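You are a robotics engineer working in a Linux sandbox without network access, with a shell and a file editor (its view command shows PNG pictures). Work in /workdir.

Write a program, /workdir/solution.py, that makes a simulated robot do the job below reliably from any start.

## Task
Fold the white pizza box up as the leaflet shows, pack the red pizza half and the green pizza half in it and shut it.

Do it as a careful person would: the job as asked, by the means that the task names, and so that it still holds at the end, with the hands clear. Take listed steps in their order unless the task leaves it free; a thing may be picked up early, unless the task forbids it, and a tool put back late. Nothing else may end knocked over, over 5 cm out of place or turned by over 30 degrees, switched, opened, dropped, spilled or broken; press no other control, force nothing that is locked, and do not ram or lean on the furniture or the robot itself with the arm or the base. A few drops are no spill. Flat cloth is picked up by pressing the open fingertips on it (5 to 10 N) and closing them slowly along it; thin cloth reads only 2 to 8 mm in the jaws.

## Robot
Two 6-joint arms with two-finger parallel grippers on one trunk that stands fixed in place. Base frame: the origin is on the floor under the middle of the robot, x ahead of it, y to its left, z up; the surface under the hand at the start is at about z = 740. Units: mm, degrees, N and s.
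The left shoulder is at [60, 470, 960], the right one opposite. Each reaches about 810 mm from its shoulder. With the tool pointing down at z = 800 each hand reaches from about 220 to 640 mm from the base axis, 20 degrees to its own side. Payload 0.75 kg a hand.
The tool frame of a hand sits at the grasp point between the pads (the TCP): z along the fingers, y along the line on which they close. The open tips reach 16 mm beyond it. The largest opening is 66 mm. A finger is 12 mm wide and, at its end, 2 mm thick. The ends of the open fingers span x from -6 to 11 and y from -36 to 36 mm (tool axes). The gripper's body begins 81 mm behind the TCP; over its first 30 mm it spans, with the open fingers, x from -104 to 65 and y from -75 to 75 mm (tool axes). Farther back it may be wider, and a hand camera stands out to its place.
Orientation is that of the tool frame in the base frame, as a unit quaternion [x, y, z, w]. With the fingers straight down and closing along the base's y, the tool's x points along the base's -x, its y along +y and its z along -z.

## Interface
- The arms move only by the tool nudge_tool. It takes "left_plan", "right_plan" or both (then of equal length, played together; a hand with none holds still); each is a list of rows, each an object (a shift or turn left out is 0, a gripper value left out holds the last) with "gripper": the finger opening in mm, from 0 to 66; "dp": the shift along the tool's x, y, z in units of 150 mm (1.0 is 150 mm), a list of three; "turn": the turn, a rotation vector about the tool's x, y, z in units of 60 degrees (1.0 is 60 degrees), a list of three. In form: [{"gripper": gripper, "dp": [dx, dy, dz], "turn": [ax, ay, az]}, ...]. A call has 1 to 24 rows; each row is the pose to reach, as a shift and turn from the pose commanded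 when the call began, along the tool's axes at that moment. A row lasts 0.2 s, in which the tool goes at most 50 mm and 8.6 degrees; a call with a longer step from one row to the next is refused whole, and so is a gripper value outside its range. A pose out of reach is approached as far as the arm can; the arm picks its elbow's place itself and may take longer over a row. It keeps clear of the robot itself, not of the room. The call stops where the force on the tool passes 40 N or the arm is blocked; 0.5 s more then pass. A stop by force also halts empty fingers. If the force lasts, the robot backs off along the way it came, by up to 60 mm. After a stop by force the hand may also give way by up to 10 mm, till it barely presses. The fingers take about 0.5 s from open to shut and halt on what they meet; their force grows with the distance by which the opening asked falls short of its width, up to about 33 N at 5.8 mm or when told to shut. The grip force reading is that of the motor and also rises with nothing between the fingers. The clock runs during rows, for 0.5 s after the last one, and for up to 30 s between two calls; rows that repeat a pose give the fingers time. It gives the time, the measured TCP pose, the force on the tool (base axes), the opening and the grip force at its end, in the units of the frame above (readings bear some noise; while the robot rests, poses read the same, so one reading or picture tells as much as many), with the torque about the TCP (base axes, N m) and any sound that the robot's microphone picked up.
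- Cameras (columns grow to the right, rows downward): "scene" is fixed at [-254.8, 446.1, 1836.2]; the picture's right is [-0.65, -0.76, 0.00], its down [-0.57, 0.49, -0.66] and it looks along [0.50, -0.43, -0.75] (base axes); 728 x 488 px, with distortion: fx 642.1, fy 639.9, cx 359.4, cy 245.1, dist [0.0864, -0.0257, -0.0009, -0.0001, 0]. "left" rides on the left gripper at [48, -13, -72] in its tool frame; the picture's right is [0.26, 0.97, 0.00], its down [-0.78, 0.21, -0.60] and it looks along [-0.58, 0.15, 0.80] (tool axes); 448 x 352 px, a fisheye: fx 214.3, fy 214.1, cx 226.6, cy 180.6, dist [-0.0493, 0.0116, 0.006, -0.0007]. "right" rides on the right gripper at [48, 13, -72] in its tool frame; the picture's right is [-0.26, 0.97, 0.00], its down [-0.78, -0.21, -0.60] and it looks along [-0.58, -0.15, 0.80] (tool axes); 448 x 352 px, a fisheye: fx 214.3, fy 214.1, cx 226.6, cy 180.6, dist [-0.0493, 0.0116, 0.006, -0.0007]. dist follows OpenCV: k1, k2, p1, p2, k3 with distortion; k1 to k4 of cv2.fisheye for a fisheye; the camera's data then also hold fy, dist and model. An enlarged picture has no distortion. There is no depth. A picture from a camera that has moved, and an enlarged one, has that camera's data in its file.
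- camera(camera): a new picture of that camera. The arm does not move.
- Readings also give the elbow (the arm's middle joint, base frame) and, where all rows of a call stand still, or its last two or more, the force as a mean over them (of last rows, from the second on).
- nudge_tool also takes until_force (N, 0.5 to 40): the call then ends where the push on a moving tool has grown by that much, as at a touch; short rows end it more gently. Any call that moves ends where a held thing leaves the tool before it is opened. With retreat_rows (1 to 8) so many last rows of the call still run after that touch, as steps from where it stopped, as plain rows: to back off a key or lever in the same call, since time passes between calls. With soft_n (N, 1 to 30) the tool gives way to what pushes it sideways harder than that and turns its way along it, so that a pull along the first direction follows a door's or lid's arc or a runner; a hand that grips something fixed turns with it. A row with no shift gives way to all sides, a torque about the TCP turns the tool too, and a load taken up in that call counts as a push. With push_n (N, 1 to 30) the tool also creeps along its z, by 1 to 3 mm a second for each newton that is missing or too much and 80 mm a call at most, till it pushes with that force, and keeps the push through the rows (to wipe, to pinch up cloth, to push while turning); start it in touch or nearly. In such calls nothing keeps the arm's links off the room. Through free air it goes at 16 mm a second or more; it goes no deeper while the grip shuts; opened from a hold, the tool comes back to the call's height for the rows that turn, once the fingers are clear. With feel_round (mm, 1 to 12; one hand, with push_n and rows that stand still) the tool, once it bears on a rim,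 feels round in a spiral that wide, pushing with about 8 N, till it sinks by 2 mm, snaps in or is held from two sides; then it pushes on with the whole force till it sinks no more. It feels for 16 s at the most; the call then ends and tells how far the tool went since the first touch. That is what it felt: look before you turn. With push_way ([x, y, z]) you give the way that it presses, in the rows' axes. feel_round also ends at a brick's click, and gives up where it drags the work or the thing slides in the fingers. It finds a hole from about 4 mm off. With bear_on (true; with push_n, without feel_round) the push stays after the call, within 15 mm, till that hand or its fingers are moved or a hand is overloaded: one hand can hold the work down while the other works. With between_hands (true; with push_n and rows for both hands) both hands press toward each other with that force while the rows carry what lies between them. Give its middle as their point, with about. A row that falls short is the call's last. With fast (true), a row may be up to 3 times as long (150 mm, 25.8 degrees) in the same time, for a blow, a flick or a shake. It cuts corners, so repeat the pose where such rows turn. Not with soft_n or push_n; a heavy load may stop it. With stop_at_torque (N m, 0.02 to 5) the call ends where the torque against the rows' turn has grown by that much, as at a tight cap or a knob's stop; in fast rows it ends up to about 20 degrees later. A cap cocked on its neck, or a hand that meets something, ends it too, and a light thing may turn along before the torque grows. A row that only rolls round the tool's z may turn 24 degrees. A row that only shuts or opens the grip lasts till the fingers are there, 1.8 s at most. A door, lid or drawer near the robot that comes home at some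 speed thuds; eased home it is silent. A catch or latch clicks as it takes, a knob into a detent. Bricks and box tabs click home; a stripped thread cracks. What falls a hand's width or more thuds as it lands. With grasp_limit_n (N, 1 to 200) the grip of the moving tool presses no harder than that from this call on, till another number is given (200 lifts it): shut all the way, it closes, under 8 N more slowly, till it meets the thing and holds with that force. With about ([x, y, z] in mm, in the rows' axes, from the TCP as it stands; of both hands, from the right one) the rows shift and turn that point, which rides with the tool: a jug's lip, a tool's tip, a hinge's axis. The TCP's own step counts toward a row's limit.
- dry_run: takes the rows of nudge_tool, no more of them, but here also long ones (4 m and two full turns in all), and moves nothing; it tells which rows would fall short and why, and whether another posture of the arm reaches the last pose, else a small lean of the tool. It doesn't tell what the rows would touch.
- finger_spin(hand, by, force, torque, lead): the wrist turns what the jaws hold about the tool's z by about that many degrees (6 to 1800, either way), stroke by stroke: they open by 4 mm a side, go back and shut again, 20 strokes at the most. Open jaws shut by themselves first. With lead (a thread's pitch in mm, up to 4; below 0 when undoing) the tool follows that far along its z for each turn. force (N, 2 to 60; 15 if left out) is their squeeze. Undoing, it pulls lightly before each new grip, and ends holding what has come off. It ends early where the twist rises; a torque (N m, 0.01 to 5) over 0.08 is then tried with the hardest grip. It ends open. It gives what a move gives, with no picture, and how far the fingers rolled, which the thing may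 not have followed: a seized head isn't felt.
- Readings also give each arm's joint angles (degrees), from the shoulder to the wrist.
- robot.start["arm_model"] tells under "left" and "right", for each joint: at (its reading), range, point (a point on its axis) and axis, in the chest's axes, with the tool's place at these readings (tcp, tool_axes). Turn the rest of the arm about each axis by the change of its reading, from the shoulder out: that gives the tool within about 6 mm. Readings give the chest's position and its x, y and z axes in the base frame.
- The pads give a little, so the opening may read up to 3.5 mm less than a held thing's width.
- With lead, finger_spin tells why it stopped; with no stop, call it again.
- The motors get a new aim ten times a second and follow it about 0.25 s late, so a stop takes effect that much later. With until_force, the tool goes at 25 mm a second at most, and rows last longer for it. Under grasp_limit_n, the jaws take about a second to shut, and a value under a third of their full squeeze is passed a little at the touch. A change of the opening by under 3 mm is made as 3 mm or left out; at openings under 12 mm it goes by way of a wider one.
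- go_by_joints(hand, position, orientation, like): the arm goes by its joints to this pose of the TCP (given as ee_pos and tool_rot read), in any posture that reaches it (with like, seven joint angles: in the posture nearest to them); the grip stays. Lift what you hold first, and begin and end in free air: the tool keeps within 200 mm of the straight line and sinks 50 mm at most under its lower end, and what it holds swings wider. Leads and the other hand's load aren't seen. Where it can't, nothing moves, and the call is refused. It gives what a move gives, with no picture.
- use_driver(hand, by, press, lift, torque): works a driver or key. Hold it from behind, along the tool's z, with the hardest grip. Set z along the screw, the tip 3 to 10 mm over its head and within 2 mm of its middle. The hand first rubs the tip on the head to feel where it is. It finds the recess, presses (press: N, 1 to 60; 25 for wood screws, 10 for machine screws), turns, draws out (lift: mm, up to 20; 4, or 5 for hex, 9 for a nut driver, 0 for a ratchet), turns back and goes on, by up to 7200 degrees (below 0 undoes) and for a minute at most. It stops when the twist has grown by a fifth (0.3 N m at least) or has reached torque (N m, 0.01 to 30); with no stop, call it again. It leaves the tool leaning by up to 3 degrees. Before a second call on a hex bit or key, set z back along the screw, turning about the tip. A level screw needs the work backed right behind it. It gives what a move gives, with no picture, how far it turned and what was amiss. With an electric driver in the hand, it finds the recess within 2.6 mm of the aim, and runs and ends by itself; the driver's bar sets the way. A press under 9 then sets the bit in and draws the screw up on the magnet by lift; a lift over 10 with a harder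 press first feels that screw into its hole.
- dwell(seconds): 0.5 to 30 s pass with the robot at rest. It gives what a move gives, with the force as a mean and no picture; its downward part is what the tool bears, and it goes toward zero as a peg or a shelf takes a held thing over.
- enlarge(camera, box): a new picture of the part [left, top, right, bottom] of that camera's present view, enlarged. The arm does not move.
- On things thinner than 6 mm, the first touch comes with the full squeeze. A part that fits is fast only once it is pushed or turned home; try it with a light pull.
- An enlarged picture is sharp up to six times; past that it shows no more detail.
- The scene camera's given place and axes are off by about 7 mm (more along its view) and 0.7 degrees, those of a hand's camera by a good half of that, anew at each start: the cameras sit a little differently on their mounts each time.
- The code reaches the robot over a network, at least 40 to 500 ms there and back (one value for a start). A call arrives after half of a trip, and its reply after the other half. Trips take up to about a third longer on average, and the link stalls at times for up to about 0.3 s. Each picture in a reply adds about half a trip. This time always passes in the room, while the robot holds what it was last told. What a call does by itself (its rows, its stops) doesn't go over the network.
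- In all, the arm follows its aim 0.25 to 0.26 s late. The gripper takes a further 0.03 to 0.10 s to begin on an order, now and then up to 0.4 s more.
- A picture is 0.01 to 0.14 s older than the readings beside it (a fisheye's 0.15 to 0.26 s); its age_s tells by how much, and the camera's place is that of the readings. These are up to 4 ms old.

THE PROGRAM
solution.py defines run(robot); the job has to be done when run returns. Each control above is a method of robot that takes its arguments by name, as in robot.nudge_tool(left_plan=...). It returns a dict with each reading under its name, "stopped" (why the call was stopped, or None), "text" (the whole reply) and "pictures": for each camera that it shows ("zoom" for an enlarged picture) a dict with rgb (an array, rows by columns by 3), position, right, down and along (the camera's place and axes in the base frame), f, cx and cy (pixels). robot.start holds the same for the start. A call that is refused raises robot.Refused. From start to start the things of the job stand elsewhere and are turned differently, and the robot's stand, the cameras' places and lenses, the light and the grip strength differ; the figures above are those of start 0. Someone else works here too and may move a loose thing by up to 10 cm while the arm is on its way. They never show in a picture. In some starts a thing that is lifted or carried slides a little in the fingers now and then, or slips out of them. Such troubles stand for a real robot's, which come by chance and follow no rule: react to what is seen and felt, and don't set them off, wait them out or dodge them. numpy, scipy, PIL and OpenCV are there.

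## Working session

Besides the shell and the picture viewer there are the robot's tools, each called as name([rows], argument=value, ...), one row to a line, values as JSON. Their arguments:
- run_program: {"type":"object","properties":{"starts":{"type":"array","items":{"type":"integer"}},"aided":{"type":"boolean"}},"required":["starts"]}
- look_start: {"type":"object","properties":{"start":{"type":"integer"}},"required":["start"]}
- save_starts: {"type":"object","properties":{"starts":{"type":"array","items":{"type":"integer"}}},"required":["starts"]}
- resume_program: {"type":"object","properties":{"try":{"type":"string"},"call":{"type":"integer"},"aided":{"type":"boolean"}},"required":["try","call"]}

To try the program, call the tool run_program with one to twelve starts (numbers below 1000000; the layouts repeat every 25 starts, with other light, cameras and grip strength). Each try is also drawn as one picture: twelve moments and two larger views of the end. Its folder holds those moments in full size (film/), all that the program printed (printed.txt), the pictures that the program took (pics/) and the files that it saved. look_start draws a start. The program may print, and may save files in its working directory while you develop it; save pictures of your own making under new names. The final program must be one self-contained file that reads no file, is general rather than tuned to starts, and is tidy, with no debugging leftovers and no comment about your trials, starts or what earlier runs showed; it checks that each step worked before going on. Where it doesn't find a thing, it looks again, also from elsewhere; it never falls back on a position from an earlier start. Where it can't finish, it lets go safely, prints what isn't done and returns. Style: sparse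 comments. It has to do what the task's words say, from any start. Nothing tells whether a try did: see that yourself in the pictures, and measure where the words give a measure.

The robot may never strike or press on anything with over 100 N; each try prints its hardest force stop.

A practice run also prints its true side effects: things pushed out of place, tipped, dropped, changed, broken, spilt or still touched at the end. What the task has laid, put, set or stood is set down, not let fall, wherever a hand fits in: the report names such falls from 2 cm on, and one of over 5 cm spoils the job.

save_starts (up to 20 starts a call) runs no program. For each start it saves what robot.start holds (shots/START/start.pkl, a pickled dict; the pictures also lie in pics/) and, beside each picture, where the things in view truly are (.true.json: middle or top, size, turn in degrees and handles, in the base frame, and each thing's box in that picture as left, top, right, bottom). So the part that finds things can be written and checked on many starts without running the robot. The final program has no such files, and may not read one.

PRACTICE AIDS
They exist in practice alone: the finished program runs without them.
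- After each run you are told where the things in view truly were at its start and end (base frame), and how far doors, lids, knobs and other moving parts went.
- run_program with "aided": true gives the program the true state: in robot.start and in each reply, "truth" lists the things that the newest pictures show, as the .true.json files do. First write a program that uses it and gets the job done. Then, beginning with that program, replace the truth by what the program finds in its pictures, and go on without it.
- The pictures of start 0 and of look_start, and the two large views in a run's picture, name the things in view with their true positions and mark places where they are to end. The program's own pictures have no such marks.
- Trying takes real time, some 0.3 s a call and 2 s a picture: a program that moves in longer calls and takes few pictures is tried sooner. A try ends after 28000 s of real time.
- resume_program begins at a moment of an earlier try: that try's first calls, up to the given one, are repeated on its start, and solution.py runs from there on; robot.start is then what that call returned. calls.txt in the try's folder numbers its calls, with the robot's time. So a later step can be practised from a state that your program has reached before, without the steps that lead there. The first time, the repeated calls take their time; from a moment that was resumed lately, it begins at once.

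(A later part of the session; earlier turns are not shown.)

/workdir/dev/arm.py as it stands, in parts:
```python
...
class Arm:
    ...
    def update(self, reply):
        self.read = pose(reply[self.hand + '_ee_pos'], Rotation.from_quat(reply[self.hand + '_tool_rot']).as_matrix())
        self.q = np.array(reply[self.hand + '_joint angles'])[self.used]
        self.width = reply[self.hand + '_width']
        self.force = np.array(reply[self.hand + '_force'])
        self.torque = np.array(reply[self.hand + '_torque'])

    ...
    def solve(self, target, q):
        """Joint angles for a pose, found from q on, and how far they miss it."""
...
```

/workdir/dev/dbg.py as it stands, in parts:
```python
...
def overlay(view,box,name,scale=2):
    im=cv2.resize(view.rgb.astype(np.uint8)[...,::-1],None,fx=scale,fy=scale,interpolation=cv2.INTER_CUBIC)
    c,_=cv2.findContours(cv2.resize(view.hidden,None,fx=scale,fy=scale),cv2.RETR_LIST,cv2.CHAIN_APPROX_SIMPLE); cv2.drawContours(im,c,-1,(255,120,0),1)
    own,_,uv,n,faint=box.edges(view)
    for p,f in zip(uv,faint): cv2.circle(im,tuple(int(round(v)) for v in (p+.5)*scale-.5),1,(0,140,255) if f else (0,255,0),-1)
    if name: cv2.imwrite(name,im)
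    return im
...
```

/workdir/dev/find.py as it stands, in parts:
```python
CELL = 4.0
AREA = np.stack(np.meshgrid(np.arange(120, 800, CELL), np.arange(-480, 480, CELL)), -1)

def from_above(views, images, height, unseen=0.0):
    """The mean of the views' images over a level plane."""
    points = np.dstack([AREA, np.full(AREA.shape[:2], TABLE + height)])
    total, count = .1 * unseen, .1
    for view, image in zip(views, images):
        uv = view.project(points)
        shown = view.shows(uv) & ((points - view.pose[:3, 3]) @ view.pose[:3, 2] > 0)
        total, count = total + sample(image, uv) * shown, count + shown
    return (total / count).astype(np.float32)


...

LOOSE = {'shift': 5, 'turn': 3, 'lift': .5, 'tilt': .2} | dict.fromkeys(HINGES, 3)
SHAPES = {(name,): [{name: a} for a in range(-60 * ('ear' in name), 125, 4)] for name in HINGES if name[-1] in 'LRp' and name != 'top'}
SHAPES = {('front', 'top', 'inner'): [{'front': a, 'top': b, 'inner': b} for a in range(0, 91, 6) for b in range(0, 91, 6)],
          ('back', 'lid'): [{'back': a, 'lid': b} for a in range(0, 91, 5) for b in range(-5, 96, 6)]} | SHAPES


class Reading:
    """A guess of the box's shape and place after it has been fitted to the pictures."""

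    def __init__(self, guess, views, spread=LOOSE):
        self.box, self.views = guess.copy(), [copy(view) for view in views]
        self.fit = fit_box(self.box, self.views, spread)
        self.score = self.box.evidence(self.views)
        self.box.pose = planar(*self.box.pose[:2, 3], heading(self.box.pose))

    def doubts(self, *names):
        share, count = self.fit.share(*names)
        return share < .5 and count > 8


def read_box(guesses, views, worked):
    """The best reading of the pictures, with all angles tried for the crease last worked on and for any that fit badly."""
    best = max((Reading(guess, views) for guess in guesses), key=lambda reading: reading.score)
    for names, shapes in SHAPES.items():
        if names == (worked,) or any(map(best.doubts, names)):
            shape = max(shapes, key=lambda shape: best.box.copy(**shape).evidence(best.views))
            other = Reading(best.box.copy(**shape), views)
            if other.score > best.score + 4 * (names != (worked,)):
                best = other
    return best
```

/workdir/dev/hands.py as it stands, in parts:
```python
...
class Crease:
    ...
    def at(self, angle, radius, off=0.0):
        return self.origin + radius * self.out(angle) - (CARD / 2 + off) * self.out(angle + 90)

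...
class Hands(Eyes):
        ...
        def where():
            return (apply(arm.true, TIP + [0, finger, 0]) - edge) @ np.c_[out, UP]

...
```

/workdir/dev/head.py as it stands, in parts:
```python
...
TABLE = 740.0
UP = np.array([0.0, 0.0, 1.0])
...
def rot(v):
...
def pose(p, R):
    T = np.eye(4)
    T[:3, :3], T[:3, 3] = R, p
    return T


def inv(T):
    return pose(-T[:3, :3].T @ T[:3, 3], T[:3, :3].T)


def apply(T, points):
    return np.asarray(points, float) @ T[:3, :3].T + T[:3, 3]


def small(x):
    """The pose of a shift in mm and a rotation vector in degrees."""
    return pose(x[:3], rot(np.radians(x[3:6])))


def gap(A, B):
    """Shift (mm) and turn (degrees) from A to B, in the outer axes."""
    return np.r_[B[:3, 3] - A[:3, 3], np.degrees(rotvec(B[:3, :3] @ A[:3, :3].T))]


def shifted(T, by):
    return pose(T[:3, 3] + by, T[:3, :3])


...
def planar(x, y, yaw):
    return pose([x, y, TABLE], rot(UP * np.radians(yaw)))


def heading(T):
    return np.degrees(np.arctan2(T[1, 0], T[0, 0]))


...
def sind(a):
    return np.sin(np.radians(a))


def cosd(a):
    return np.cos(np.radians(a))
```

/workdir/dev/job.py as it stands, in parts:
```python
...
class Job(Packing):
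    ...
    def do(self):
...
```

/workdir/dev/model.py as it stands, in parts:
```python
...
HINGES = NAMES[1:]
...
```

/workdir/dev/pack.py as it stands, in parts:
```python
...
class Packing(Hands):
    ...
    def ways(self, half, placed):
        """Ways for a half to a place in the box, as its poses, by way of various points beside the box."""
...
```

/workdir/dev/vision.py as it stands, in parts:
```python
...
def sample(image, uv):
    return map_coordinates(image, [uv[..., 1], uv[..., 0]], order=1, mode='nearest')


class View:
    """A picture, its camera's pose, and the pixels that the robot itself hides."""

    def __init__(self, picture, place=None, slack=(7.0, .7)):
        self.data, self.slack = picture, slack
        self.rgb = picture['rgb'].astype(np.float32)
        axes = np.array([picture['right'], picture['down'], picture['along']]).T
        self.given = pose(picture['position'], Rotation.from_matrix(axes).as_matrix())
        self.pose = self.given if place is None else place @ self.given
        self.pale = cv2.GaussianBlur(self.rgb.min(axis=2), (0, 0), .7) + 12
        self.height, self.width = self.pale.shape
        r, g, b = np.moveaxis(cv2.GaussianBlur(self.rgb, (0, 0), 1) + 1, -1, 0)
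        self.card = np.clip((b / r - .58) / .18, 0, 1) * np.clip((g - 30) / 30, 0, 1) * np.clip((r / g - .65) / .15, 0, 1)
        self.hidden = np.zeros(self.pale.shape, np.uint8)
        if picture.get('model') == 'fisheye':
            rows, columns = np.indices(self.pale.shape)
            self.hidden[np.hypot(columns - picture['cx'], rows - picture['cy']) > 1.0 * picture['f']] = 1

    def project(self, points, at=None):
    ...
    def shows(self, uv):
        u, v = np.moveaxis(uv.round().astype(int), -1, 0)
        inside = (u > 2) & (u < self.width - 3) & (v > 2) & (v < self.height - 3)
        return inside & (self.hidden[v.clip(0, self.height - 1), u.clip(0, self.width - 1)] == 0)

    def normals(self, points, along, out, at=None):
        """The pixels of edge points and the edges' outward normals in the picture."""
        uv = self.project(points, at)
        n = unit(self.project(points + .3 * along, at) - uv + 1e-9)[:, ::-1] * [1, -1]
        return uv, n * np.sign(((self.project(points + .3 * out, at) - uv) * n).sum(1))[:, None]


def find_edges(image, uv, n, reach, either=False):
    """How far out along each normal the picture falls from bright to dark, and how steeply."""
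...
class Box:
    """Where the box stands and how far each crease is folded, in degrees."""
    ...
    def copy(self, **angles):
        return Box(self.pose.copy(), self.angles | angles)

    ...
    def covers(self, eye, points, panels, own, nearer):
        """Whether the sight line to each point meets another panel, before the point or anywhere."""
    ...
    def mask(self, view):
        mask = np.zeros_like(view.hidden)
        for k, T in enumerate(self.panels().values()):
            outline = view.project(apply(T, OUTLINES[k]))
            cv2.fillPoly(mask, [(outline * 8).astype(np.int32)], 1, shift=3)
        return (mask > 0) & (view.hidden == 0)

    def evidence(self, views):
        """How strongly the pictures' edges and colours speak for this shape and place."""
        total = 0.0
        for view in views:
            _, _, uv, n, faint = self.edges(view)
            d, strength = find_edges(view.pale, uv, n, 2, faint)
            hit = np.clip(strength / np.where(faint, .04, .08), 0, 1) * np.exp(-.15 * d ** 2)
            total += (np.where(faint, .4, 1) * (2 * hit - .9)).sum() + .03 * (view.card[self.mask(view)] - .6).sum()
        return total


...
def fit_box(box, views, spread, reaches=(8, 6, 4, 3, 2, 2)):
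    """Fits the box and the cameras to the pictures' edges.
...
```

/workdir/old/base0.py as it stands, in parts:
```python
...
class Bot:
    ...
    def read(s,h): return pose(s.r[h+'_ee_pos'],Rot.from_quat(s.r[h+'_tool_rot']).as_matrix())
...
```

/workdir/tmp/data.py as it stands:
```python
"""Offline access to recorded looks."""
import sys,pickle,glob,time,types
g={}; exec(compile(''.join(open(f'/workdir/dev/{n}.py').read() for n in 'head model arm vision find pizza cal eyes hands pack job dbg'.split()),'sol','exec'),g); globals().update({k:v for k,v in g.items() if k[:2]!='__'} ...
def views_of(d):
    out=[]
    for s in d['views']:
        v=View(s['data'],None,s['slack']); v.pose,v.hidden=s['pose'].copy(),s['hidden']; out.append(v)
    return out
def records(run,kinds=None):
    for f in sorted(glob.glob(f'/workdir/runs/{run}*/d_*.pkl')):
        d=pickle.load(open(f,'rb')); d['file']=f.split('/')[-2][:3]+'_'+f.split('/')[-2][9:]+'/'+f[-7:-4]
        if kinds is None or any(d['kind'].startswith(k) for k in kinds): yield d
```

View /workdir/tmp/m.png

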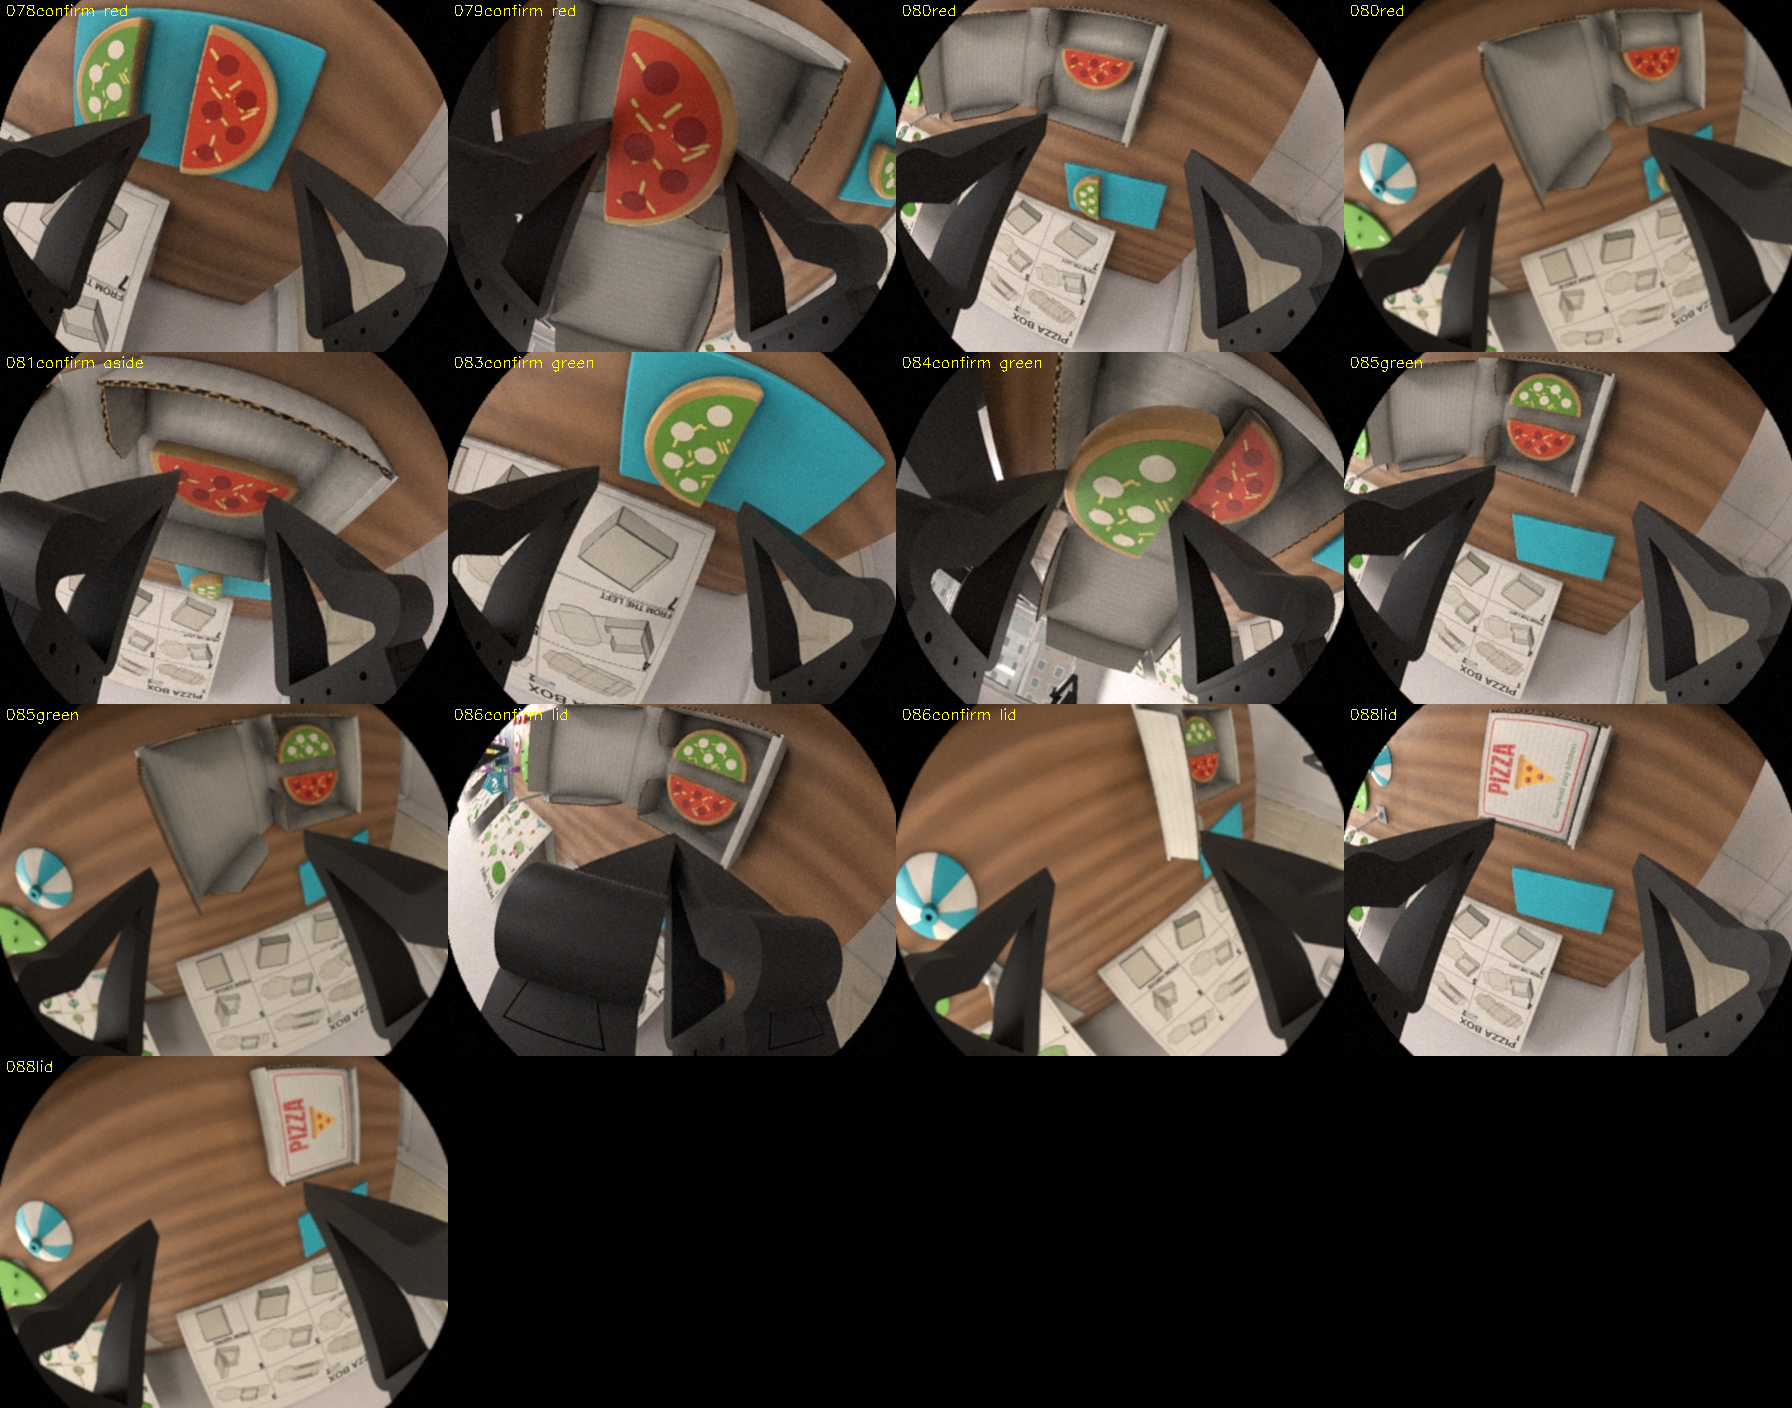

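```bash
cd /workdir && cat > tmp/a.py <<'E'
import sys; sys.path.insert(0,'/workdir/tmp')
from data import *
ims=[]
G=np.stack(np.meshgrid(np.arange(-40,40,.5),np.arange(-60,60,.5),[16]),-1)[:,:,0]
for run in ('053','054_start124','061_start122','061_start110'):
    seen=set()
    for d in records(run,['confirm red','confirm green']):
        n=d['kind'].split()[1]
        if n in seen: continue
        seen.add(n); v=views_of(d)[0]; uv=v.project(apply(d['halves'][n],G))
        im=np.dstack([sample(v.rgb[...,c],uv) for c in range(3)])
        r,g,b=np.median(im[90:150,40:110].reshape(-1,3),0); print(run,n,r,g,b,'r/g %.2f b/g %.2f'%(r/g,b/g))
        im=np.ascontiguousarray(im.astype(np.uint8)[...,::-1]); 
        cv2.ellipse(im,(30,120),(99,99),0,-90,90,(255,255,255),1); cv2.ellipse(im,(30,120),(88,88),0,-90,90,(255,0,0),1); cv2.line(im,(30,0),(30,240),(255,255,255),1)
        ims.append(im)
cv2.imwrite('tmp/m.png',np.hstack(ims))
E
python3 tmp/a.py
```

```text
053 red 210.34647 76.409904 51.47341 r/g 2.75 b/g 0.67
053 green 136.3266 172.96034 72.74953 r/g 0.79 b/g 0.42
054_start124 red 183.67633 63.001755 42.814278 r/g 2.92 b/g 0.68
054_start124 green 119.60814 142.80737 71.9148 r/g 0.84 b/g 0.50
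061_start122 red 180.76282 58.945957 38.45085 r/g 3.07 b/g 0.65
061_start122 green 106.19284 133.90668 59.86316 r/g 0.79 b/g 0.45
061_start110 red 165.266 59.48123 45.474083 r/g 2.78 b/g 0.76
061_start110 green 92.60211 119.20789 61.996048 r/g 0.78 b/g 0.52
```

View /workdir/tmp/m.png

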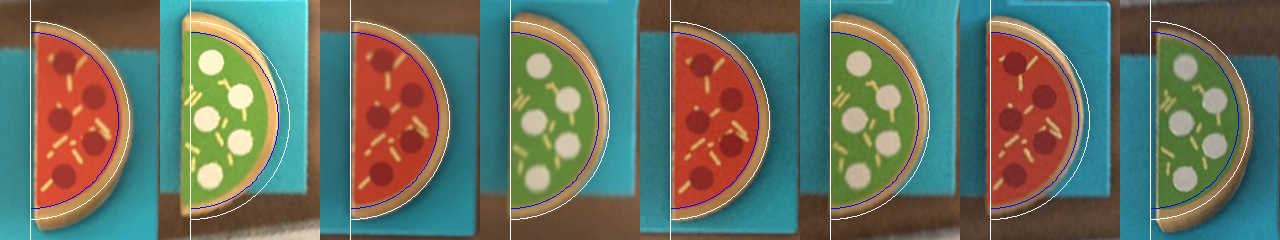

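```bash
cd /workdir && python3 - <<'E'
import re
s=open('dev/vision.py').read()
s=s.replace("""        self.card = np.clip((b / r - .58) / .18, 0, 1) * np.clip((g - 30) / 30, 0, 1) * np.clip((r / g - .65) / .15, 0, 1)
""","""        self.colours = {'card': ramp(b / r, .58, .76) * ramp(r / g, .65, .8) * ramp(g, 30, 60),
                        'red': ramp(r / g, 1.85, 2.4) * ramp(r, 35, 55),
                        'green': ramp(g / r, .92, 1.15) * ramp(g / b, 1.25, 1.6) * ramp(g, 25, 45),
                        'board': ramp(b / r, 1.2, 1.7) * ramp(g / r, 1.2, 1.7) * ramp(b, 25, 45)}
""").replace("view.card[self.mask(view)]","view.colours['card'][self.mask(view)]")
s=s.replace("""class View:""","""def ramp(x, low, high):
    return np.clip((x - low) / (high - low), 0, 1)


class View:""")
open('dev/vision.py','w').write(s)
s=open('dev/find.py').read()
a=s.index('def from_above'); b=s.index('LOOSE =')
s=s[:a]+'''def from_above(views, colour, height, unseen=0.0):
    """How much of a colour the views show over a level plane."""
    points = np.dstack([AREA, np.full(AREA.shape[:2], TABLE + height)])
    total, count = .1 * unseen, .1
    for view in views:
        uv = view.project(points)
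        shown = view.shows(uv) & ((points - view.pose[:3, 3]) @ view.pose[:3, 2] > 0)
        total, count = total + sample(view.colours[colour], uv) * shown, count + shown
    return (total / count).astype(np.float32)


def find_shape(points, colour, views, turns, rim, unseen):
    """The place on the table where the points best cover a colour that ends around them, and how well they do."""
    levels, size = (points[:, 2] / 8).round().astype(int), int(np.linalg.norm(points, axis=1).max() / CELL) + rim + 2
    maps = {level: from_above(views, colour, 8 * level, unseen) for level in set(levels)}
    best = -np.inf, None
    for turn in turns:
        cells = (points @ rot(UP * np.radians(turn)).T / CELL).round().astype(int) + size
        kernels = {level: np.zeros((2 * size + 1,) * 2, np.float32) for level in maps}
        for level, kernel in kernels.items():
            np.add.at(kernel, tuple(cells[levels == level, 1::-1].T), 1 / len(cells))
        covered = cv2.morphologyEx(np.uint8(sum(kernels.values()) > 0), cv2.MORPH_CLOSE, np.ones((3, 3)))
        ring = cv2.dilate(covered, np.ones((2 * rim + 1,) * 2)) - covered
        kernels[levels.min()] -= ring / ring.sum()
        score = sum(cv2.filter2D(maps[level], -1, kernels[level], borderType=cv2.BORDER_CONSTANT) for level in maps)
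        k = np.unravel_index(score.argmax(), score.shape)
        if score[k] > best[0]:
            best = score[k], planar(*AREA[k], turn)
    return best


def find_box(box, views, turns):
    points = apply(inv(box.pose), box.points())
    points[:, 2] = 24 * (points[:, 2] / 24).round()
    return Box(find_shape(points, 'card', views, turns, 6, .35)[1], box.angles)


def find_board(views):
    """How far out the board under the pizza halves begins."""
    _, labels, stats, _ = cv2.connectedComponentsWithStats(np.uint8(from_above(views, 'board', 8) > .4))
    sizes = stats[1:, cv2.CC_STAT_AREA]
    return AREA[labels == 1 + sizes.argmax(), 0].min() if sizes.max(initial=0) > 200 else None


'''+s[b:]
open('dev/find.py','w').write(s)
open('dev/pizza.py','w').write('''

# ---------------------------------------------------------------- the pizza halves
def sauce_outline():
    """Points round the sauce on a half, with tangents and outward ways."""
    arc = np.array([(cosd(a), sind(a), 0) for a in np.linspace(-84, 84, 36)])
    cut = np.array([(-24.3, y, 16) for y in np.linspace(-39, 39, 24)])
    out = np.vstack([arc, np.tile([-1, 0, 0], (len(cut), 1))])
    return np.vstack([43.7 * arc + [-25, 0, 16], cut]), np.cross(UP, out), out


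SAUCE_EDGE = sauce_outline()
SAUCE = np.array([(x - 25, y, 16) for x in range(2, 44, 2) for y in range(-44, 45, 2) if np.hypot(x, y) < 43], float)


class Half:
    """A pizza half. Its frame lies under the middle of it, with x toward the round side."""

    def __init__(self, name, place):
        self.name, self.pose, self.share = name, place, 0.0

    def outline(self):
        angles = np.linspace(-90, 90, 19)
        return apply(self.pose, np.c_[49.5 * cosd(angles) - 25, 49.5 * sind(angles), np.full(19, 16)])

    def fit(self, views, box, lift=6.0, tilt=5.0):
        """Fits the pose to the sauce's outline; share then tells how much of that the pictures bear out."""
        prior, x, panels = np.diag(1 / np.array([10, 10, lift, tilt, tilt, 10]) ** 2), np.zeros(6), box.panels()
        for reach in (12, 9, 6, 4, 3, 2, 2):
            points, along, out = apply(self.pose, SAUCE_EDGE[0]), *(v @ self.pose[:3, :3].T for v in SAUCE_EDGE[1:])
            rows, found, weights, shown = [], [], [], []
            for view in views:
                eye = view.pose[:3, 3]
                zoom = max(1.0, view.data['f'] / np.linalg.norm(self.pose[:3, 3] - eye))
                uv, n = view.normals(points, along, out)
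                d, strength = find_edges(view.colours[self.name] + .3, uv, n, round(reach * zoom))
                G = np.stack([((view.project(points + .1 * e) - uv) * n).sum(1) / .1 for e in np.eye(3)], 1)
                shown.append(view.shows(uv) & ~box.covers(eye, points, panels, -1, True))
                rows.append(np.hstack([G, np.radians(np.cross(points - self.pose[:3, 3], G))]) / zoom), found.append(d / zoom)
                weights.append(shown[-1] & (strength * zoom > .1) & view.shows(uv + d[:, None] * n))
            J, d, weight, step = np.vstack(rows), np.concatenate(found), np.concatenate(weights), np.zeros(6)
            for _ in range(4):
                w = weight / (1 + ((d - J @ step) / (.3 * reach)) ** 2)
                step = np.linalg.solve(J.T @ (J * w[:, None]) + prior, J.T @ (w * d) - prior @ x)
            x += step
            self.pose = pose(self.pose[:3, 3] + step[:3], rot(np.radians(step[3:])) @ self.pose[:3, :3])
        self.share = (weight & (abs(d - J @ step) < 1.2)).sum() / max(np.sum(shown), 45)
        return self


def find_half(name, views, box):
    """A half wherever it lies or leans, or None."""
    fits = []
    for height in (0, 8, 24, 40):
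        score, place = find_shape(SAUCE + height * UP, name, views, range(0, 360, 10), 3, 0)
        if score > .15:
            fits.append(Half(name, shifted(place, height * UP)).fit(views, box, 10, 15))
    half = max(fits, key=lambda fit: fit.share, default=None)
    return half if half and half.share > .55 else None
''')
E
cat > tmp/t_half.py <<'E'
import sys; sys.path.insert(0,'/workdir/tmp')
from data import *
from multiprocessing import Pool
def one(d):
    box=Box(*d['truth']); V=views_of(d); out=f"{d['file']} {d['kind']:14}"; t0=time.time()
    if not d['kind'].startswith('confirm'):
        r=Reading(box,V); V=r.views; shift=gap(box.pose,r.box.pose)[:3]; box=r.box
    else: shift=0
    for n in ('red','green'):
        t=shifted(d['halves'][n],shift)
        if d['kind'].startswith('confirm'):
            if n not in d['kind']: continue
            h=Half(n,t@small([4,-3,0,0,0,5])).fit(V,box)
        else: h=find_half(n,V,box)
        out+=f' | {n} '+(f'{gap(t,h.pose)} {h.share:.2f}' if h else 'none')
    return out+f' {time.time()-t0:.0f}s'
if __name__=='__main__':
    D=[d for run in sys.argv[1:] for d in records(run,['red','green','aside','confirm red','confirm green'])]
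    print(*Pool(2).map(one,D,1),sep='\n')
E
OMP_NUM_THREADS=1 python3 tmp/t_half.py 053 054_start124 061
```

```text
053_5/051 confirm red    | red [ 3.2  2.9 -4.3  1.1 -1.2  0.8] 1.00 0s
053_5/052 confirm red    | red [-0.5 -4.1 -3.3 -1.5  0.3  2. ] 0.89 0s
053_5/053 red            | red [-2.8 -0.3  1.3  0.9 12.   0.5] 0.88 | green [ 1.1  3.   0.9 -2.6 -0.5  0.7] 0.95 1s
053_5/055 aside          | red [-2.8 -0.2  0.9 -0.1  9.6  1. ] 0.90 | green [ 4.7  4.2 -2.1 -6.3 -2.1  0.4] 0.94 1s
053_5/056 confirm green  | green [-1.6  4.9  0.   0.3  0.2  0.7] 1.00 0s
053_5/057 confirm green  | green [-2.6 -1.2 -1.8  0.2  5.5 -0.1] 0.98 0s
053_5/058 green          | red [-3.  -0.1  1.1 -0.2  9.2  1.3] 0.91 | green [ 0.4 -0.8  0.7 -0.  -2.7  0.2] 1.00 1s
054_124/053 confirm red    | red [ 3.1  1.6 -4.7  0.8 -2.3  1.4] 1.00 0s
054_124/054 confirm red    | red [ 1.8 -1.8 -2.8 -0.8 -0.6  1.4] 1.00 0s
054_124/055 red            | red [-3.6 -0.4  0.6 -0.3 10.1  1.1] 0.91 | green [ 0.3  3.  -1.2 -3.4 -0.4  0.8] 1.00 1s
054_124/057 aside          | red [-2.8 -0.9  0.6 -0.9  8.4  0.2] 0.92 | green [ 0.6  3.4 -1.5 -2.2 -0.6  0.8] 1.00 1s
054_124/058 confirm green  | green [ 1.3  1.2 -0.8 -0.3  0.2  0.8] 1.00 0s
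054_124/059 confirm green  | green [ 1.4 -3.2 -2.   0.1  4.3 -0.4] 0.77 0s
054_124/060 green          | red [-2.8  0.7 -0.5 -0.8  7.4  0.6] 0.94 | green [ 0.7 -0.3 -0.4  1.6 -2.2  1.1] 1.00 1s
061_110/051 confirm red    | red [ 1.5  2.7 -3.8  0.1 -0.8 -0.2] 1.00 0s
061_110/052 confirm red    | red [-0.1  1.3 -3.1  0.3 -0.2 -0.8] 1.00 0s
061_110/053 red            | red [-3.3 -0.3 -0.5 -1.   7.9  0.1] 0.96 | green [ 1.   2.3 -1.5  1.1 -0.9  0.3] 0.99 1s
061_110/055 aside          | red [-3.1 -0.2 -0.7 -0.5  7.1  0.3] 0.95 | green [ 0.8  1.5 -1.2 -0.1 -0.8 -0. ] 0.97 1s
061_110/056 confirm green  | green [-0.3  2.7 -1.9  0.1 -0.3  0.4] 1.00 0s
061_110/057 green          | red [-3.5  0.1 -0.2 -0.3  7.9  0.3] 0.94 | green [ 3.9  3.  -2.4 -0.2 -0.6 -0.5] 1.00 1s
061_110/058 green          | red [-2.8  0.3 -1.4 -0.9  6.2  0. ] 0.97 | green [ 2.3  3.1 -1.7 -1.4 -0.2 -0.3] 1.00 1s
061_110/059 green          | red [-2.9  0.  -0.9 -0.6  6.9  0.2] 0.96 | green [ 3.4  2.9 -2.   1.7 -0.7 -1.5] 0.99 1s
061_110/060 green          | red [-3.4  0.1 -0.1 -0.5  7.3  0.2] 0.93 | green [ 3.9  3.2 -2.  -0.5 -0.6 -0.8] 1.00 1s
061_122/078 confirm red    | red [-0.3  1.2 -3.5  1.2 -2.2  1. ] 1.00 0s
061_122/079 confirm red    | red [-0.3  0.6 -2.8 -1.3  0.3  0.9] 1.00 0s
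061_122/080 red            | red [-3.1 -0.3 -0.1  0.2 10.6  0.7] 0.92 | green [-7.4  2.2  5.6 -5.2  0.2  0.4] 1.00 1s
061_122/082 aside          | red [-2.9 -0.6 -0.1 -0.2  8.8  0.7] 0.91 | green [ 6.  -0.4 -4.4 -4.2 -0.7  3.6] 1.00 1s
061_122/083 confirm green  | green [-0.2  1.  -0.7 -0.3  0.5  0.6] 1.00 0s
061_122/084 confirm green  | green [-0.7 -0.6 -1.6 -0.1  6.2 -0.2] 1.00 0s
061_122/085 green          | red [-2.9 -0.  -0.1 -0.5  7.9  0.7] 0.92 | green [ 0.9 -0.8 -0.8 -1.5  0.2  0.6] 1.00 1s
```

```bash
cd /workdir && sed -i 's/(-24.3, y, 16)/(-23.7, y, 16)/; s/43.7 \* arc/43.1 * arc/' dev/pizza.py && OMP_NUM_THREADS=1 python3 tmp/t_half.py 053 061_start122 | cut -c1-130
```

```text
053_5/051 confirm red    | red [ 0.5  2.5 -1.4  0.7 -0.4  0.7] 1.00 0s
053_5/052 confirm red    | red [-0.5 -1.5 -1.7 -1.   0.5  1.8] 0.91 0s
053_5/053 red            | red [-1.   0.3  0.1  1.   6.8  0.6] 0.97 | green [ 1.7  3.5  0.6 -1.9 -1.3  0.8] 0.96 1s
053_5/055 aside          | red [-1.3  0.4 -0.2  0.2  5.5  1.2] 0.97 | green [ 4.8  4.5 -1.9 -6.6 -2.9  0.2] 0.91 1s
053_5/056 confirm green  | green [-3.8  4.6  2.8  0.4  1.   0.9] 1.00 0s
053_5/057 confirm green  | green [-2.6 -3.3 -0.2 -0.2  5.9  0.2] 0.98 0s
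053_5/058 green          | red [-1.5  0.7  0.1  0.5  5.1  1.5] 0.98 | green [ 0.8 -0.9  2.1  0.6 -5.6  0.3] 0.99 1s
061_122/078 confirm red    | red [-1.2  1.  -0.3  0.6 -0.7  0.6] 1.00 0s
061_122/079 confirm red    | red [-0.2  1.6 -0.8  0.   0.7  0.5] 1.00 0s
061_122/080 red            | red [-1.4 -0.1 -1.1  0.2  5.3  0.7] 0.99 | green [-19.7   5.   16.1  -4.5   1.8  -0.1] 1.00 1s
061_122/082 aside          | red [-1.3 -0.  -1.1  0.2  4.6  0.8] 0.99 | green [ 3.5 -0.2 -2.  -5.6 -1.5  3.9] 1.00 1s
061_122/083 confirm green  | green [-2.1  0.6  1.9  0.1  1.2  0.7] 1.00 0s
061_122/084 confirm green  | green [-0.6  1.4 -0.1  0.3  5.8 -0.1] 1.00 0s
061_122/085 green          | red [-1.2  0.7 -1.1  0.2  3.4  1.1] 0.99 | green [ 1.6 -0.7 -0.8 -0.8 -2.7  0.8] 1.00 1s
```

```bash
cd /workdir && python3 - <<'E'
s=open('dev/pizza.py').read()
s=s.replace('43.1 * arc','43.3 * arc')
s=s.replace("def fit(self, views, box, lift=6.0, tilt=5.0):","def fit(self, views, box, lift=3.0, tilt=3.0):")
a=s.index("        return self\n")
s=s[:a]+'''        if self.pose[2, 2] > cosd(8):
            self.pose = pose(self.pose[:3, 3], rot(UP * np.radians(heading(self.pose))))
        return self


def find_half(name, views, box):
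    """A half wherever it lies or leans, or None."""
    best = None
    for height, lift, tilt in ((5, 2, 1.5), (5, 8, 15), (22, 8, 15), (40, 8, 15)):
        score, place = find_shape(SAUCE + height * UP, name, views, range(0, 360, 10), 3, 0)
        if score > .1:
            half = Half(name, shifted(place, height * UP)).fit(views, box, lift, tilt)
            if half.share > (best.share + .12 if best else .55):
                best = half
    return best
'''
open('dev/pizza.py','w').write(s)

s=open('dev/find.py').read()
s=s[:s.index('LOOSE =')]+'''LOOSE = {'shift': 5, 'turn': 3, 'lift': .5, 'tilt': .2} | dict.fromkeys(HINGES, 3)


def shapes(box, name):
    """The shapes that are worth trying for a panel and those that hang on it."""
    if name == 'front':
        curls = ((0, 0), (15, 0), (0, 18), (15, 18), (30, 30), (42, 42), (54, 54), (70, 70), (65, 105), (80, 100), (90, 90))
        return [{'front': a, 'top': b, 'inner': c} for a in range(0, 97, 6) for b, c in curls]
    if name == 'back':
        return [{'back': a, 'lid': b} for a in range(0, 91, 5) for b in range(-6, 97, 6)]
    if name[:4] == 'side' and box.angles['fear' + name[-1]] < 45:
        return [{name: a, 'fear' + name[-1]: b, 'bear' + name[-1]: b} for a in range(0, 111, 4) for b in (0, -38)]
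    return [{name: a} for a in range(-60 * ('ear' in name), 125, 4)]


class Reading:
    """A guess of the box's shape and place after it has been fitted to the pictures."""

    def __init__(self, guess, views, locked):
        self.box, self.views = guess.copy(), [copy(view) for view in views]
        self.fit = fit_box(self.box, self.views, {name: LOOSE[name] for name in LOOSE if name not in locked})
        self.share, self.count = self.fit.share()
        self.score = self.box.evidence(self.views)
        self.box.pose = planar(*self.box.pose[:2, 3], heading(self.box.pose))

    def doubts(self, *names):
        share, count = self.fit.share(*names)
        return share < .5 and count > 8


def read_box(guesses, views, worked, locked):
    """The best reading of the pictures, with all angles tried for the creases just worked on and any that fit badly."""
    best = max((Reading(guess, views, locked) for guess in guesses), key=lambda reading: reading.score)
    if best.share < .65:
        found = [find_box(guess, views, heading(guess.pose) + np.arange(-45, 46, 3)) for guess in guesses]
        best = max([best] + [Reading(guess, views, locked) for guess in found], key=lambda reading: reading.score)
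    for name, *others in (('front', 'top', 'inner'), ('back', 'lid'), *([n] for n in HINGES[5:])):
        if name not in locked and (name in worked or best.doubts(name) or any(map(best.doubts, others))):
            shape = max(shapes(best.box, name), key=lambda shape: best.box.copy(**shape).evidence(best.views))
            other = Reading(best.box.copy(**shape), views, locked)
            if other.score > best.score + (2 if name in worked else 8):
                best = other
    return best
'''
open('dev/find.py','w').write(s)
E
python3 -c "
import sys; sys.path.insert(0,'tmp')
from data import *
print(HINGES)"
cat > tmp/t_look.py <<'E'
import sys; sys.path.insert(0,'/workdir/tmp')
from data import *
from multiprocessing import Pool
LOCK=dict.fromkeys('front top inner sideL sideR fearL fearR'.split(),90.)
def expect(b,k,t):
    b=b.copy(); a=b.angles
    if k=='place': b.pose=t.pose@small([4,-3,0,0,0,2])
    elif k[:4]=='side': a.update({k:94,'fear'+k[-1]:-39,'bear'+k[-1]:-39})
    elif k=='front': a.update(LOCK,top=80,inner=100)
    elif k=='top': a.update(top=90,inner=90)
    elif k=='flap': a[k]=55
    elif k=='back': a.update(back=41,lid=4)
    elif k=='lid': a.update(back=87,lid=95,flap=84)
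    elif k in a: a[k]=91
    return b
def one(d):
    t=Box(*d['truth']); before=Box(*d['before']['box']); t0=time.time(); k=d['kind']
    lock=LOCK if t.angles['top']>85 and k!='front' else {}
    before.angles|=lock; G=[expect(before,k,t),before]
    if '-m' in sys.argv:
        rng=np.random.default_rng(int(d['file'][-3:])); a=rng.uniform(0,6.3); r=rng.uniform(20,100); D=small([r*np.cos(a),r*np.sin(a),0,0,0,rng.uniform(-20,20)])
        for b in G: b.pose=b.pose@D
    r=read_box(G,views_of(d),{'side':(k,'fear'+k[-1],'bear'+k[-1]),'lid':('back','wingL','wingR')}.get(k[:4],(k,)),lock); e=gap(t.pose,r.box.pose)[[0,1,5]]
    bad={h:f'{t.angles[h]:.0f}>{r.box.angles[h]:.0f}' for h in HINGES if abs(r.box.angles[h]-t.angles[h])>(4 if h==k else 7)}
    return bad or abs(e).max()>4 or r.share<.6, f"{d['file']} {k} moved {gap(before.pose,t.pose)[[0,1,5]].round()} err {e} share {r.share:.2f} {time.time()-t0:.0f}s "+' '.join(f'{k}:{v}' for k,v in bad.items())
if __name__=='__main__':
    D=[d for run in sys.argv[1:] if run[0]!='-' for d in records(run) if not(d['kind'].split()[0] in('confirm','survey','cal','start') or (d['kind']=='place' and int(d['file'][-3:])%8))]
    R=Pool(2).map(one,D,1); print(len(R),'looks'); print(*[s for b,s in R if b],sep='\n')
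E
time OMP_NUM_THREADS=1 python3 tmp/t_look.py 061 054
```

```text
['front', 'top', 'inner', 'back', 'lid', 'flap', 'sideL', 'sideR', 'fearL', 'fearR', 'bearL', 'bearR', 'wingL', 'wingR']
121 looks
061_103/030 front moved [  4. -38.   0.] err [-0.5  0.9  0.2] share 0.86 4s top:1>15 inner:18>1
061_110/030 front moved [ 4. -1.  0.] err [-0.7 -0.3 -0.2] share 0.81 4s fearR:90>72
061_122/042 sideL moved [0. 1. 0.] err [-1.   0.3  0.7] share 0.92 2s bearL:0>-41
061_122/048 bearL moved [ 0. -1.  0.] err [-0.5  0.4  0.6] share 0.87 1s sideL:91>84
061_122/066 wingR moved [0. 0. 1.] err [-0.2  1.3  0.1] share 0.81 1s wingR:87>92
054_110/037 front moved [  4. -31.  -1.] err [-0.9  0.1  0.9] share 0.85 3s top:20>2 inner:3>19
054_119/017 sideR moved [29. 10. -2.] err [-4.9 -2.5 -0.7] share 0.96 2s 
054_119/035 sideR moved [2. 2. 1.] err [-2.8 -2.2 -0.8] share 0.95 2s fearR:-37>-29
054_119/046 bearR moved [44. 16. -1.] err [313.   24.2  -6.3] share 0.41 11s top:0>29 inner:0>29 back:-3>6 sideL:97>11 fearL:-41>-0 fearR:-37>-15 bearR:6>-0 wingR:0>20
054_119/074 front moved [3. 1. 0.] err [-2.  -1.1 -1.3] share 0.86 3s top:82>55 inner:97>105 fearR:90>78
054_124/030 front moved [ 2.  0. -1.] err [ 0.8 -0.3  1.1] share 0.82 3s top:80>65 inner:99>109
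real	2m25.093s
user	4m40.883s
sys	0m0.915s
```

```bash
cd /workdir && python3 - <<'E'
import sys; sys.path.insert(0,'/workdir/tmp')
from data import *
ims=[]
for run,n in (('061_start122',42),('054_start119',46),('061_start122',66)):
    for d in records(run):
        if int(d['file'][-3:])==n:
            print(d['file'],{k:round(v) for k,v in d['truth'][1].items() if abs(v)>1},d['truth'][0][:2,3])
            ims.append(np.hstack([overlay(v,Box(*d['truth']),None,2)[:400] for v in views_of(d)]))
cv2.imwrite('tmp/m.png',np.vstack(ims))
E
```

```text
061_122/042 {'sideL': 95, 'sideR': 87, 'fearL': -41, 'fearR': 92, 'bearR': 92} [337.6  29.3]
054_119/046 {'back': -3, 'lid': 2, 'sideL': 97, 'sideR': 94, 'fearL': -41, 'fearR': -37, 'bearL': -35, 'bearR': 6} [411.9  44. ]
061_122/066 {'front': 89, 'top': 91, 'inner': 88, 'sideL': 90, 'sideR': 90, 'fearL': 90, 'fearR': 90, 'bearL': 87, 'bearR': 92, 'wingL': 95, 'wingR': 87} [375.6  97.3]
```

View /workdir/tmp/m.png

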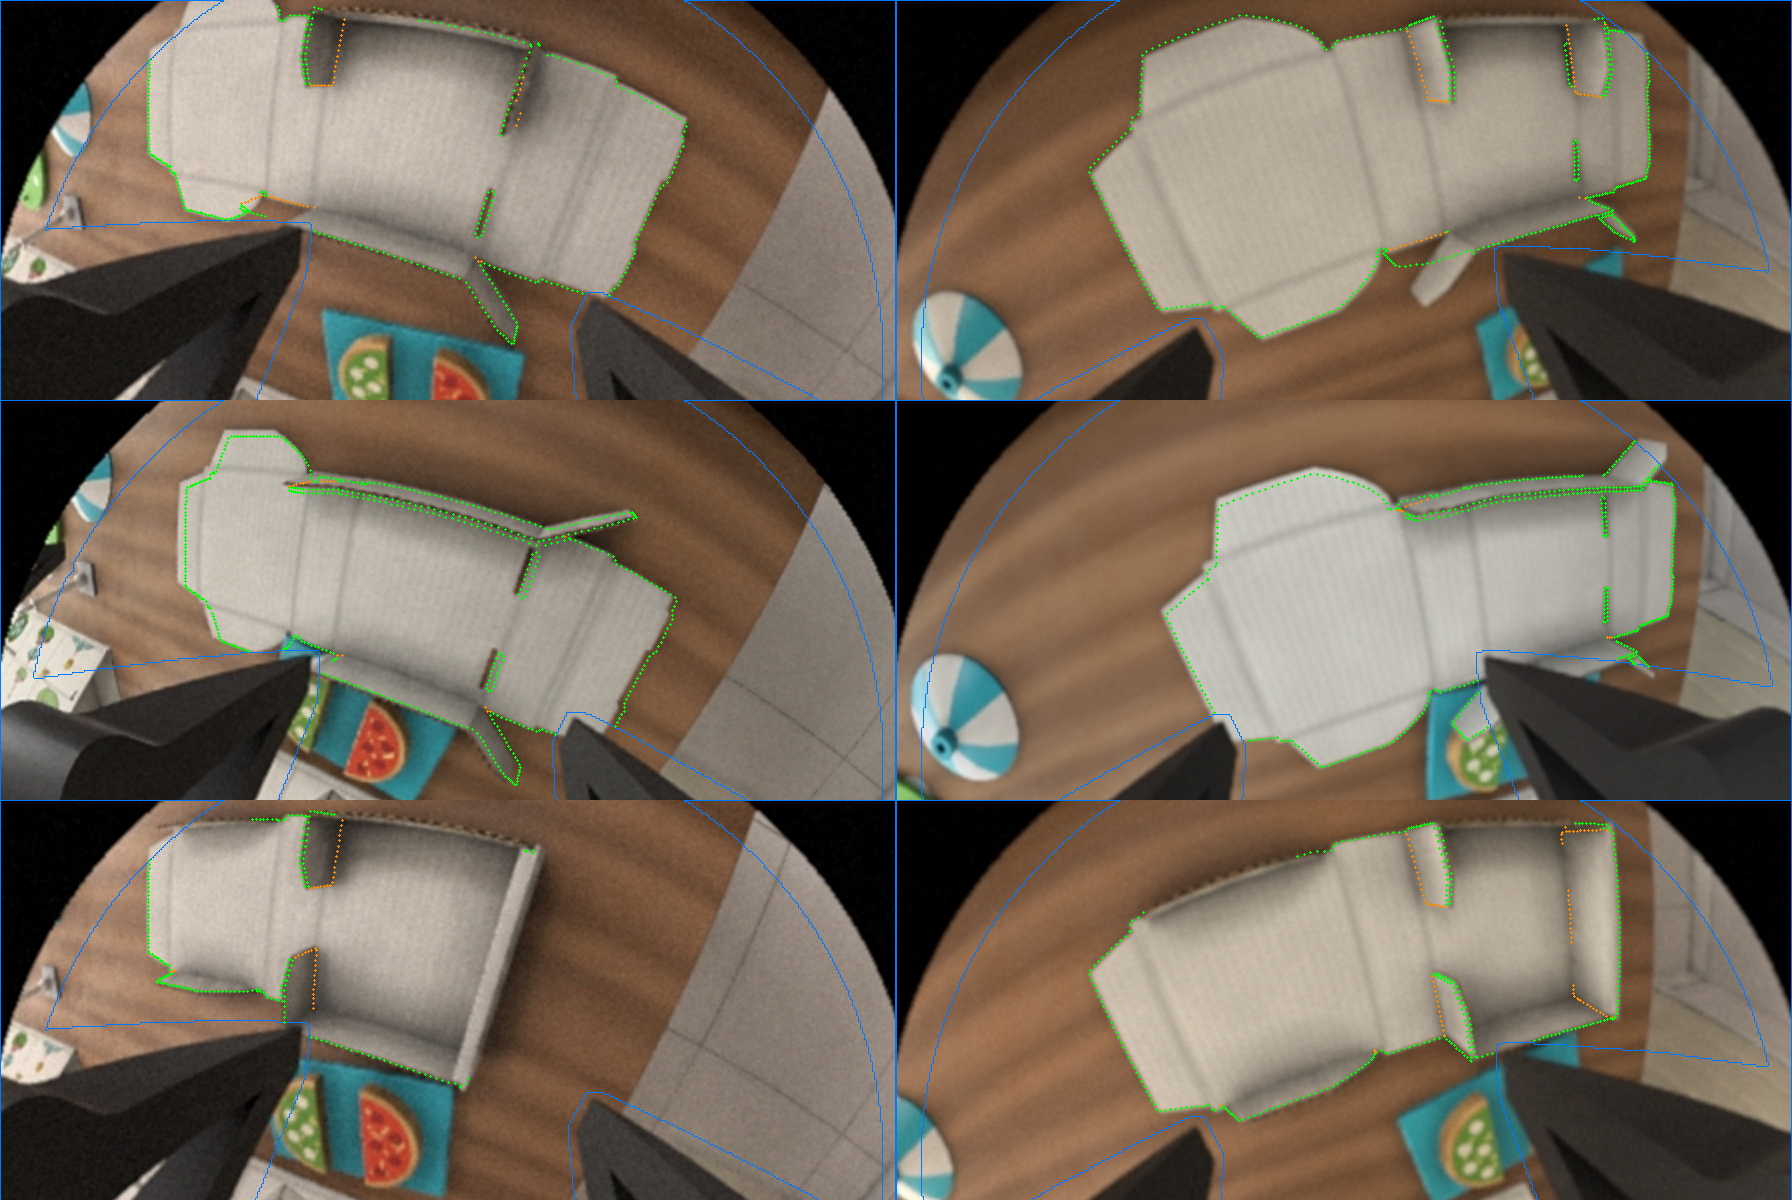

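```bash
cd /workdir && python3 - <<'E'
s=open('dev/find.py').read()
s=s.replace('''def find_shape(points, colour, views, turns, rim, unseen):
    """The place on the table where the points best cover a colour that ends around them, and how well they do."""''',
'''def find_shape(points, colour, views, turns, rim, unseen, allowed=True):
    """How well the points can cover a colour that ends around them, and the place on the table where they do."""''')
s=s.replace("k = np.unravel_index(score.argmax(), score.shape)","k = np.unravel_index(np.where(allowed, score, -1).argmax(), score.shape)")
s=s.replace('''def find_box(box, views, turns):
    points = apply(inv(box.pose), box.points())
    points[:, 2] = 24 * (points[:, 2] / 24).round()
    return Box(find_shape(points, 'card', views, turns, 6, .35)[1], box.angles)
''','''def find_box(box, views, radius, turn):
    """A box of this shape where it best covers what looks like card, within a radius and a turn of its place."""
    points = apply(inv(box.pose), box.points())
    points[:, 2] = 24 * (points[:, 2] / 24).round()
    turns, near = heading(box.pose) + np.arange(-turn, turn + 1, 3), np.linalg.norm(AREA - box.pose[:2, 3], axis=2) < radius
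    return Box(find_shape(points, 'card', views, turns, 6, .35, near)[1], box.angles)
''')
s=s.replace('''def read_box(guesses, views, worked, locked):''','''def read_box(guesses, views, worked, locked, radius):''')
s=s.replace("found = [find_box(guess, views, heading(guess.pose) + np.arange(-45, 46, 3)) for guess in guesses]","found = [find_box(guess, views, r, 45) for guess in guesses for r in (radius / 3, radius)]")
open('dev/find.py','w').write(s)
E
sed -i "s/(k,)),lock); e=/(k,)),lock,130); e=/" tmp/t_look.py
time OMP_NUM_THREADS=1 python3 tmp/t_look.py 061 054 -m | cut -c1-170
```

```text
121 looks
061_103/030 front moved [ -1. -92.  16.] err [-0.5  0.9  0.2] share 0.86 5s top:1>15 inner:18>1
061_110/053 red moved [-78.  -4.   7.] err [0.3 1.1 0.8] share 0.63 9s back:38>1 lid:7>47 wingL:90>112
061_110/055 aside moved [-44.  78.  11.] err [-51.   -1.1   1. ] share 0.33 11s back:38>47 lid:7>-4 bearL:91>-20 bearR:92>44 wingL:90>11
061_110/057 green moved [ 23.  52. -14.] err [-51.5  -1.2   1.1] share 0.35 11s back:38>46 lid:7>-4 bearL:91>-19 bearR:92>45 wingL:90>12
061_110/058 green moved [ 32. -85.  10.] err [-51.9  -1.6   1.2] share 0.35 11s back:38>46 lid:7>-3 bearL:91>-19 bearR:92>-60 wingL:90>12
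061_110/059 green moved [74. 45. 15.] err [-51.3   0.6   1. ] share 0.28 11s flap:59>52 bearL:91>-24 bearR:92>44 wingL:90>10
061_110/060 green moved [ 10. -20.  18.] err [-50.8   0.8   1.1] share 0.33 11s flap:59>38 bearL:91>-25 bearR:92>44 wingL:90>7
061_122/042 sideL moved [ -9.  55. -14.] err [-1.   0.   0.7] share 0.92 5s bearL:0>-41
061_122/048 bearL moved [ 52. -45.  -1.] err [-0.4  0.4  0.6] share 0.87 3s sideL:91>84
061_122/066 wingR moved [-67.  35.  18.] err [-0.2  1.3  0.1] share 0.81 3s wingR:87>92
054_110/037 front moved [26. 38. 16.] err [-0.9  0.1  0.9] share 0.85 5s top:20>2 inner:3>19
054_119/017 sideR moved [10. 37. -4.] err [-4.2 -3.4 -0.7] share 0.97 4s 
054_119/035 sideR moved [ 32. -46. -16.] err [-2.8 -2.2 -0.8] share 0.95 5s fearR:-37>-29
054_119/074 front moved [-47.  37.  -7.] err [-2.  -1.1 -1.3] share 0.86 7s top:82>55 inner:97>105 fearR:90>78
054_124/030 front moved [ -3. -54.  15.] err [ 0.8 -0.3  1.1] share 0.83 7s top:80>65 inner:99>109
054_124/032 place moved [-43. -60.   5.] err [ 0.5 -0.5  0.9] share 0.80 6s top:81>66 inner:98>109
real	5m12.596s
user	9m2.820s
sys	0m1.383s
```

```bash
cd /workdir && python3 - <<'E'
import sys; sys.path.insert(0,'/workdir/tmp')
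from data import *
for d in records('061_start110'):
    if int(d['file'][-3:])==55:
        V=views_of(d); r=Reading(Box(*d['truth']),V,()); print(r.share,r.count)
        cv2.imwrite('tmp/m.png',np.vstack([np.hstack([overlay(v,r.box,None,2)[:400] for v in r.views]),np.hstack([cv2.resize(cv2.cvtColor(np.uint8(v.colours['card']*255),cv2.COLOR_GRAY2BGR),None,fx=2,fy=2)[:400] for v in V])]))
E
```

```text
0.6397306397306397 594
```

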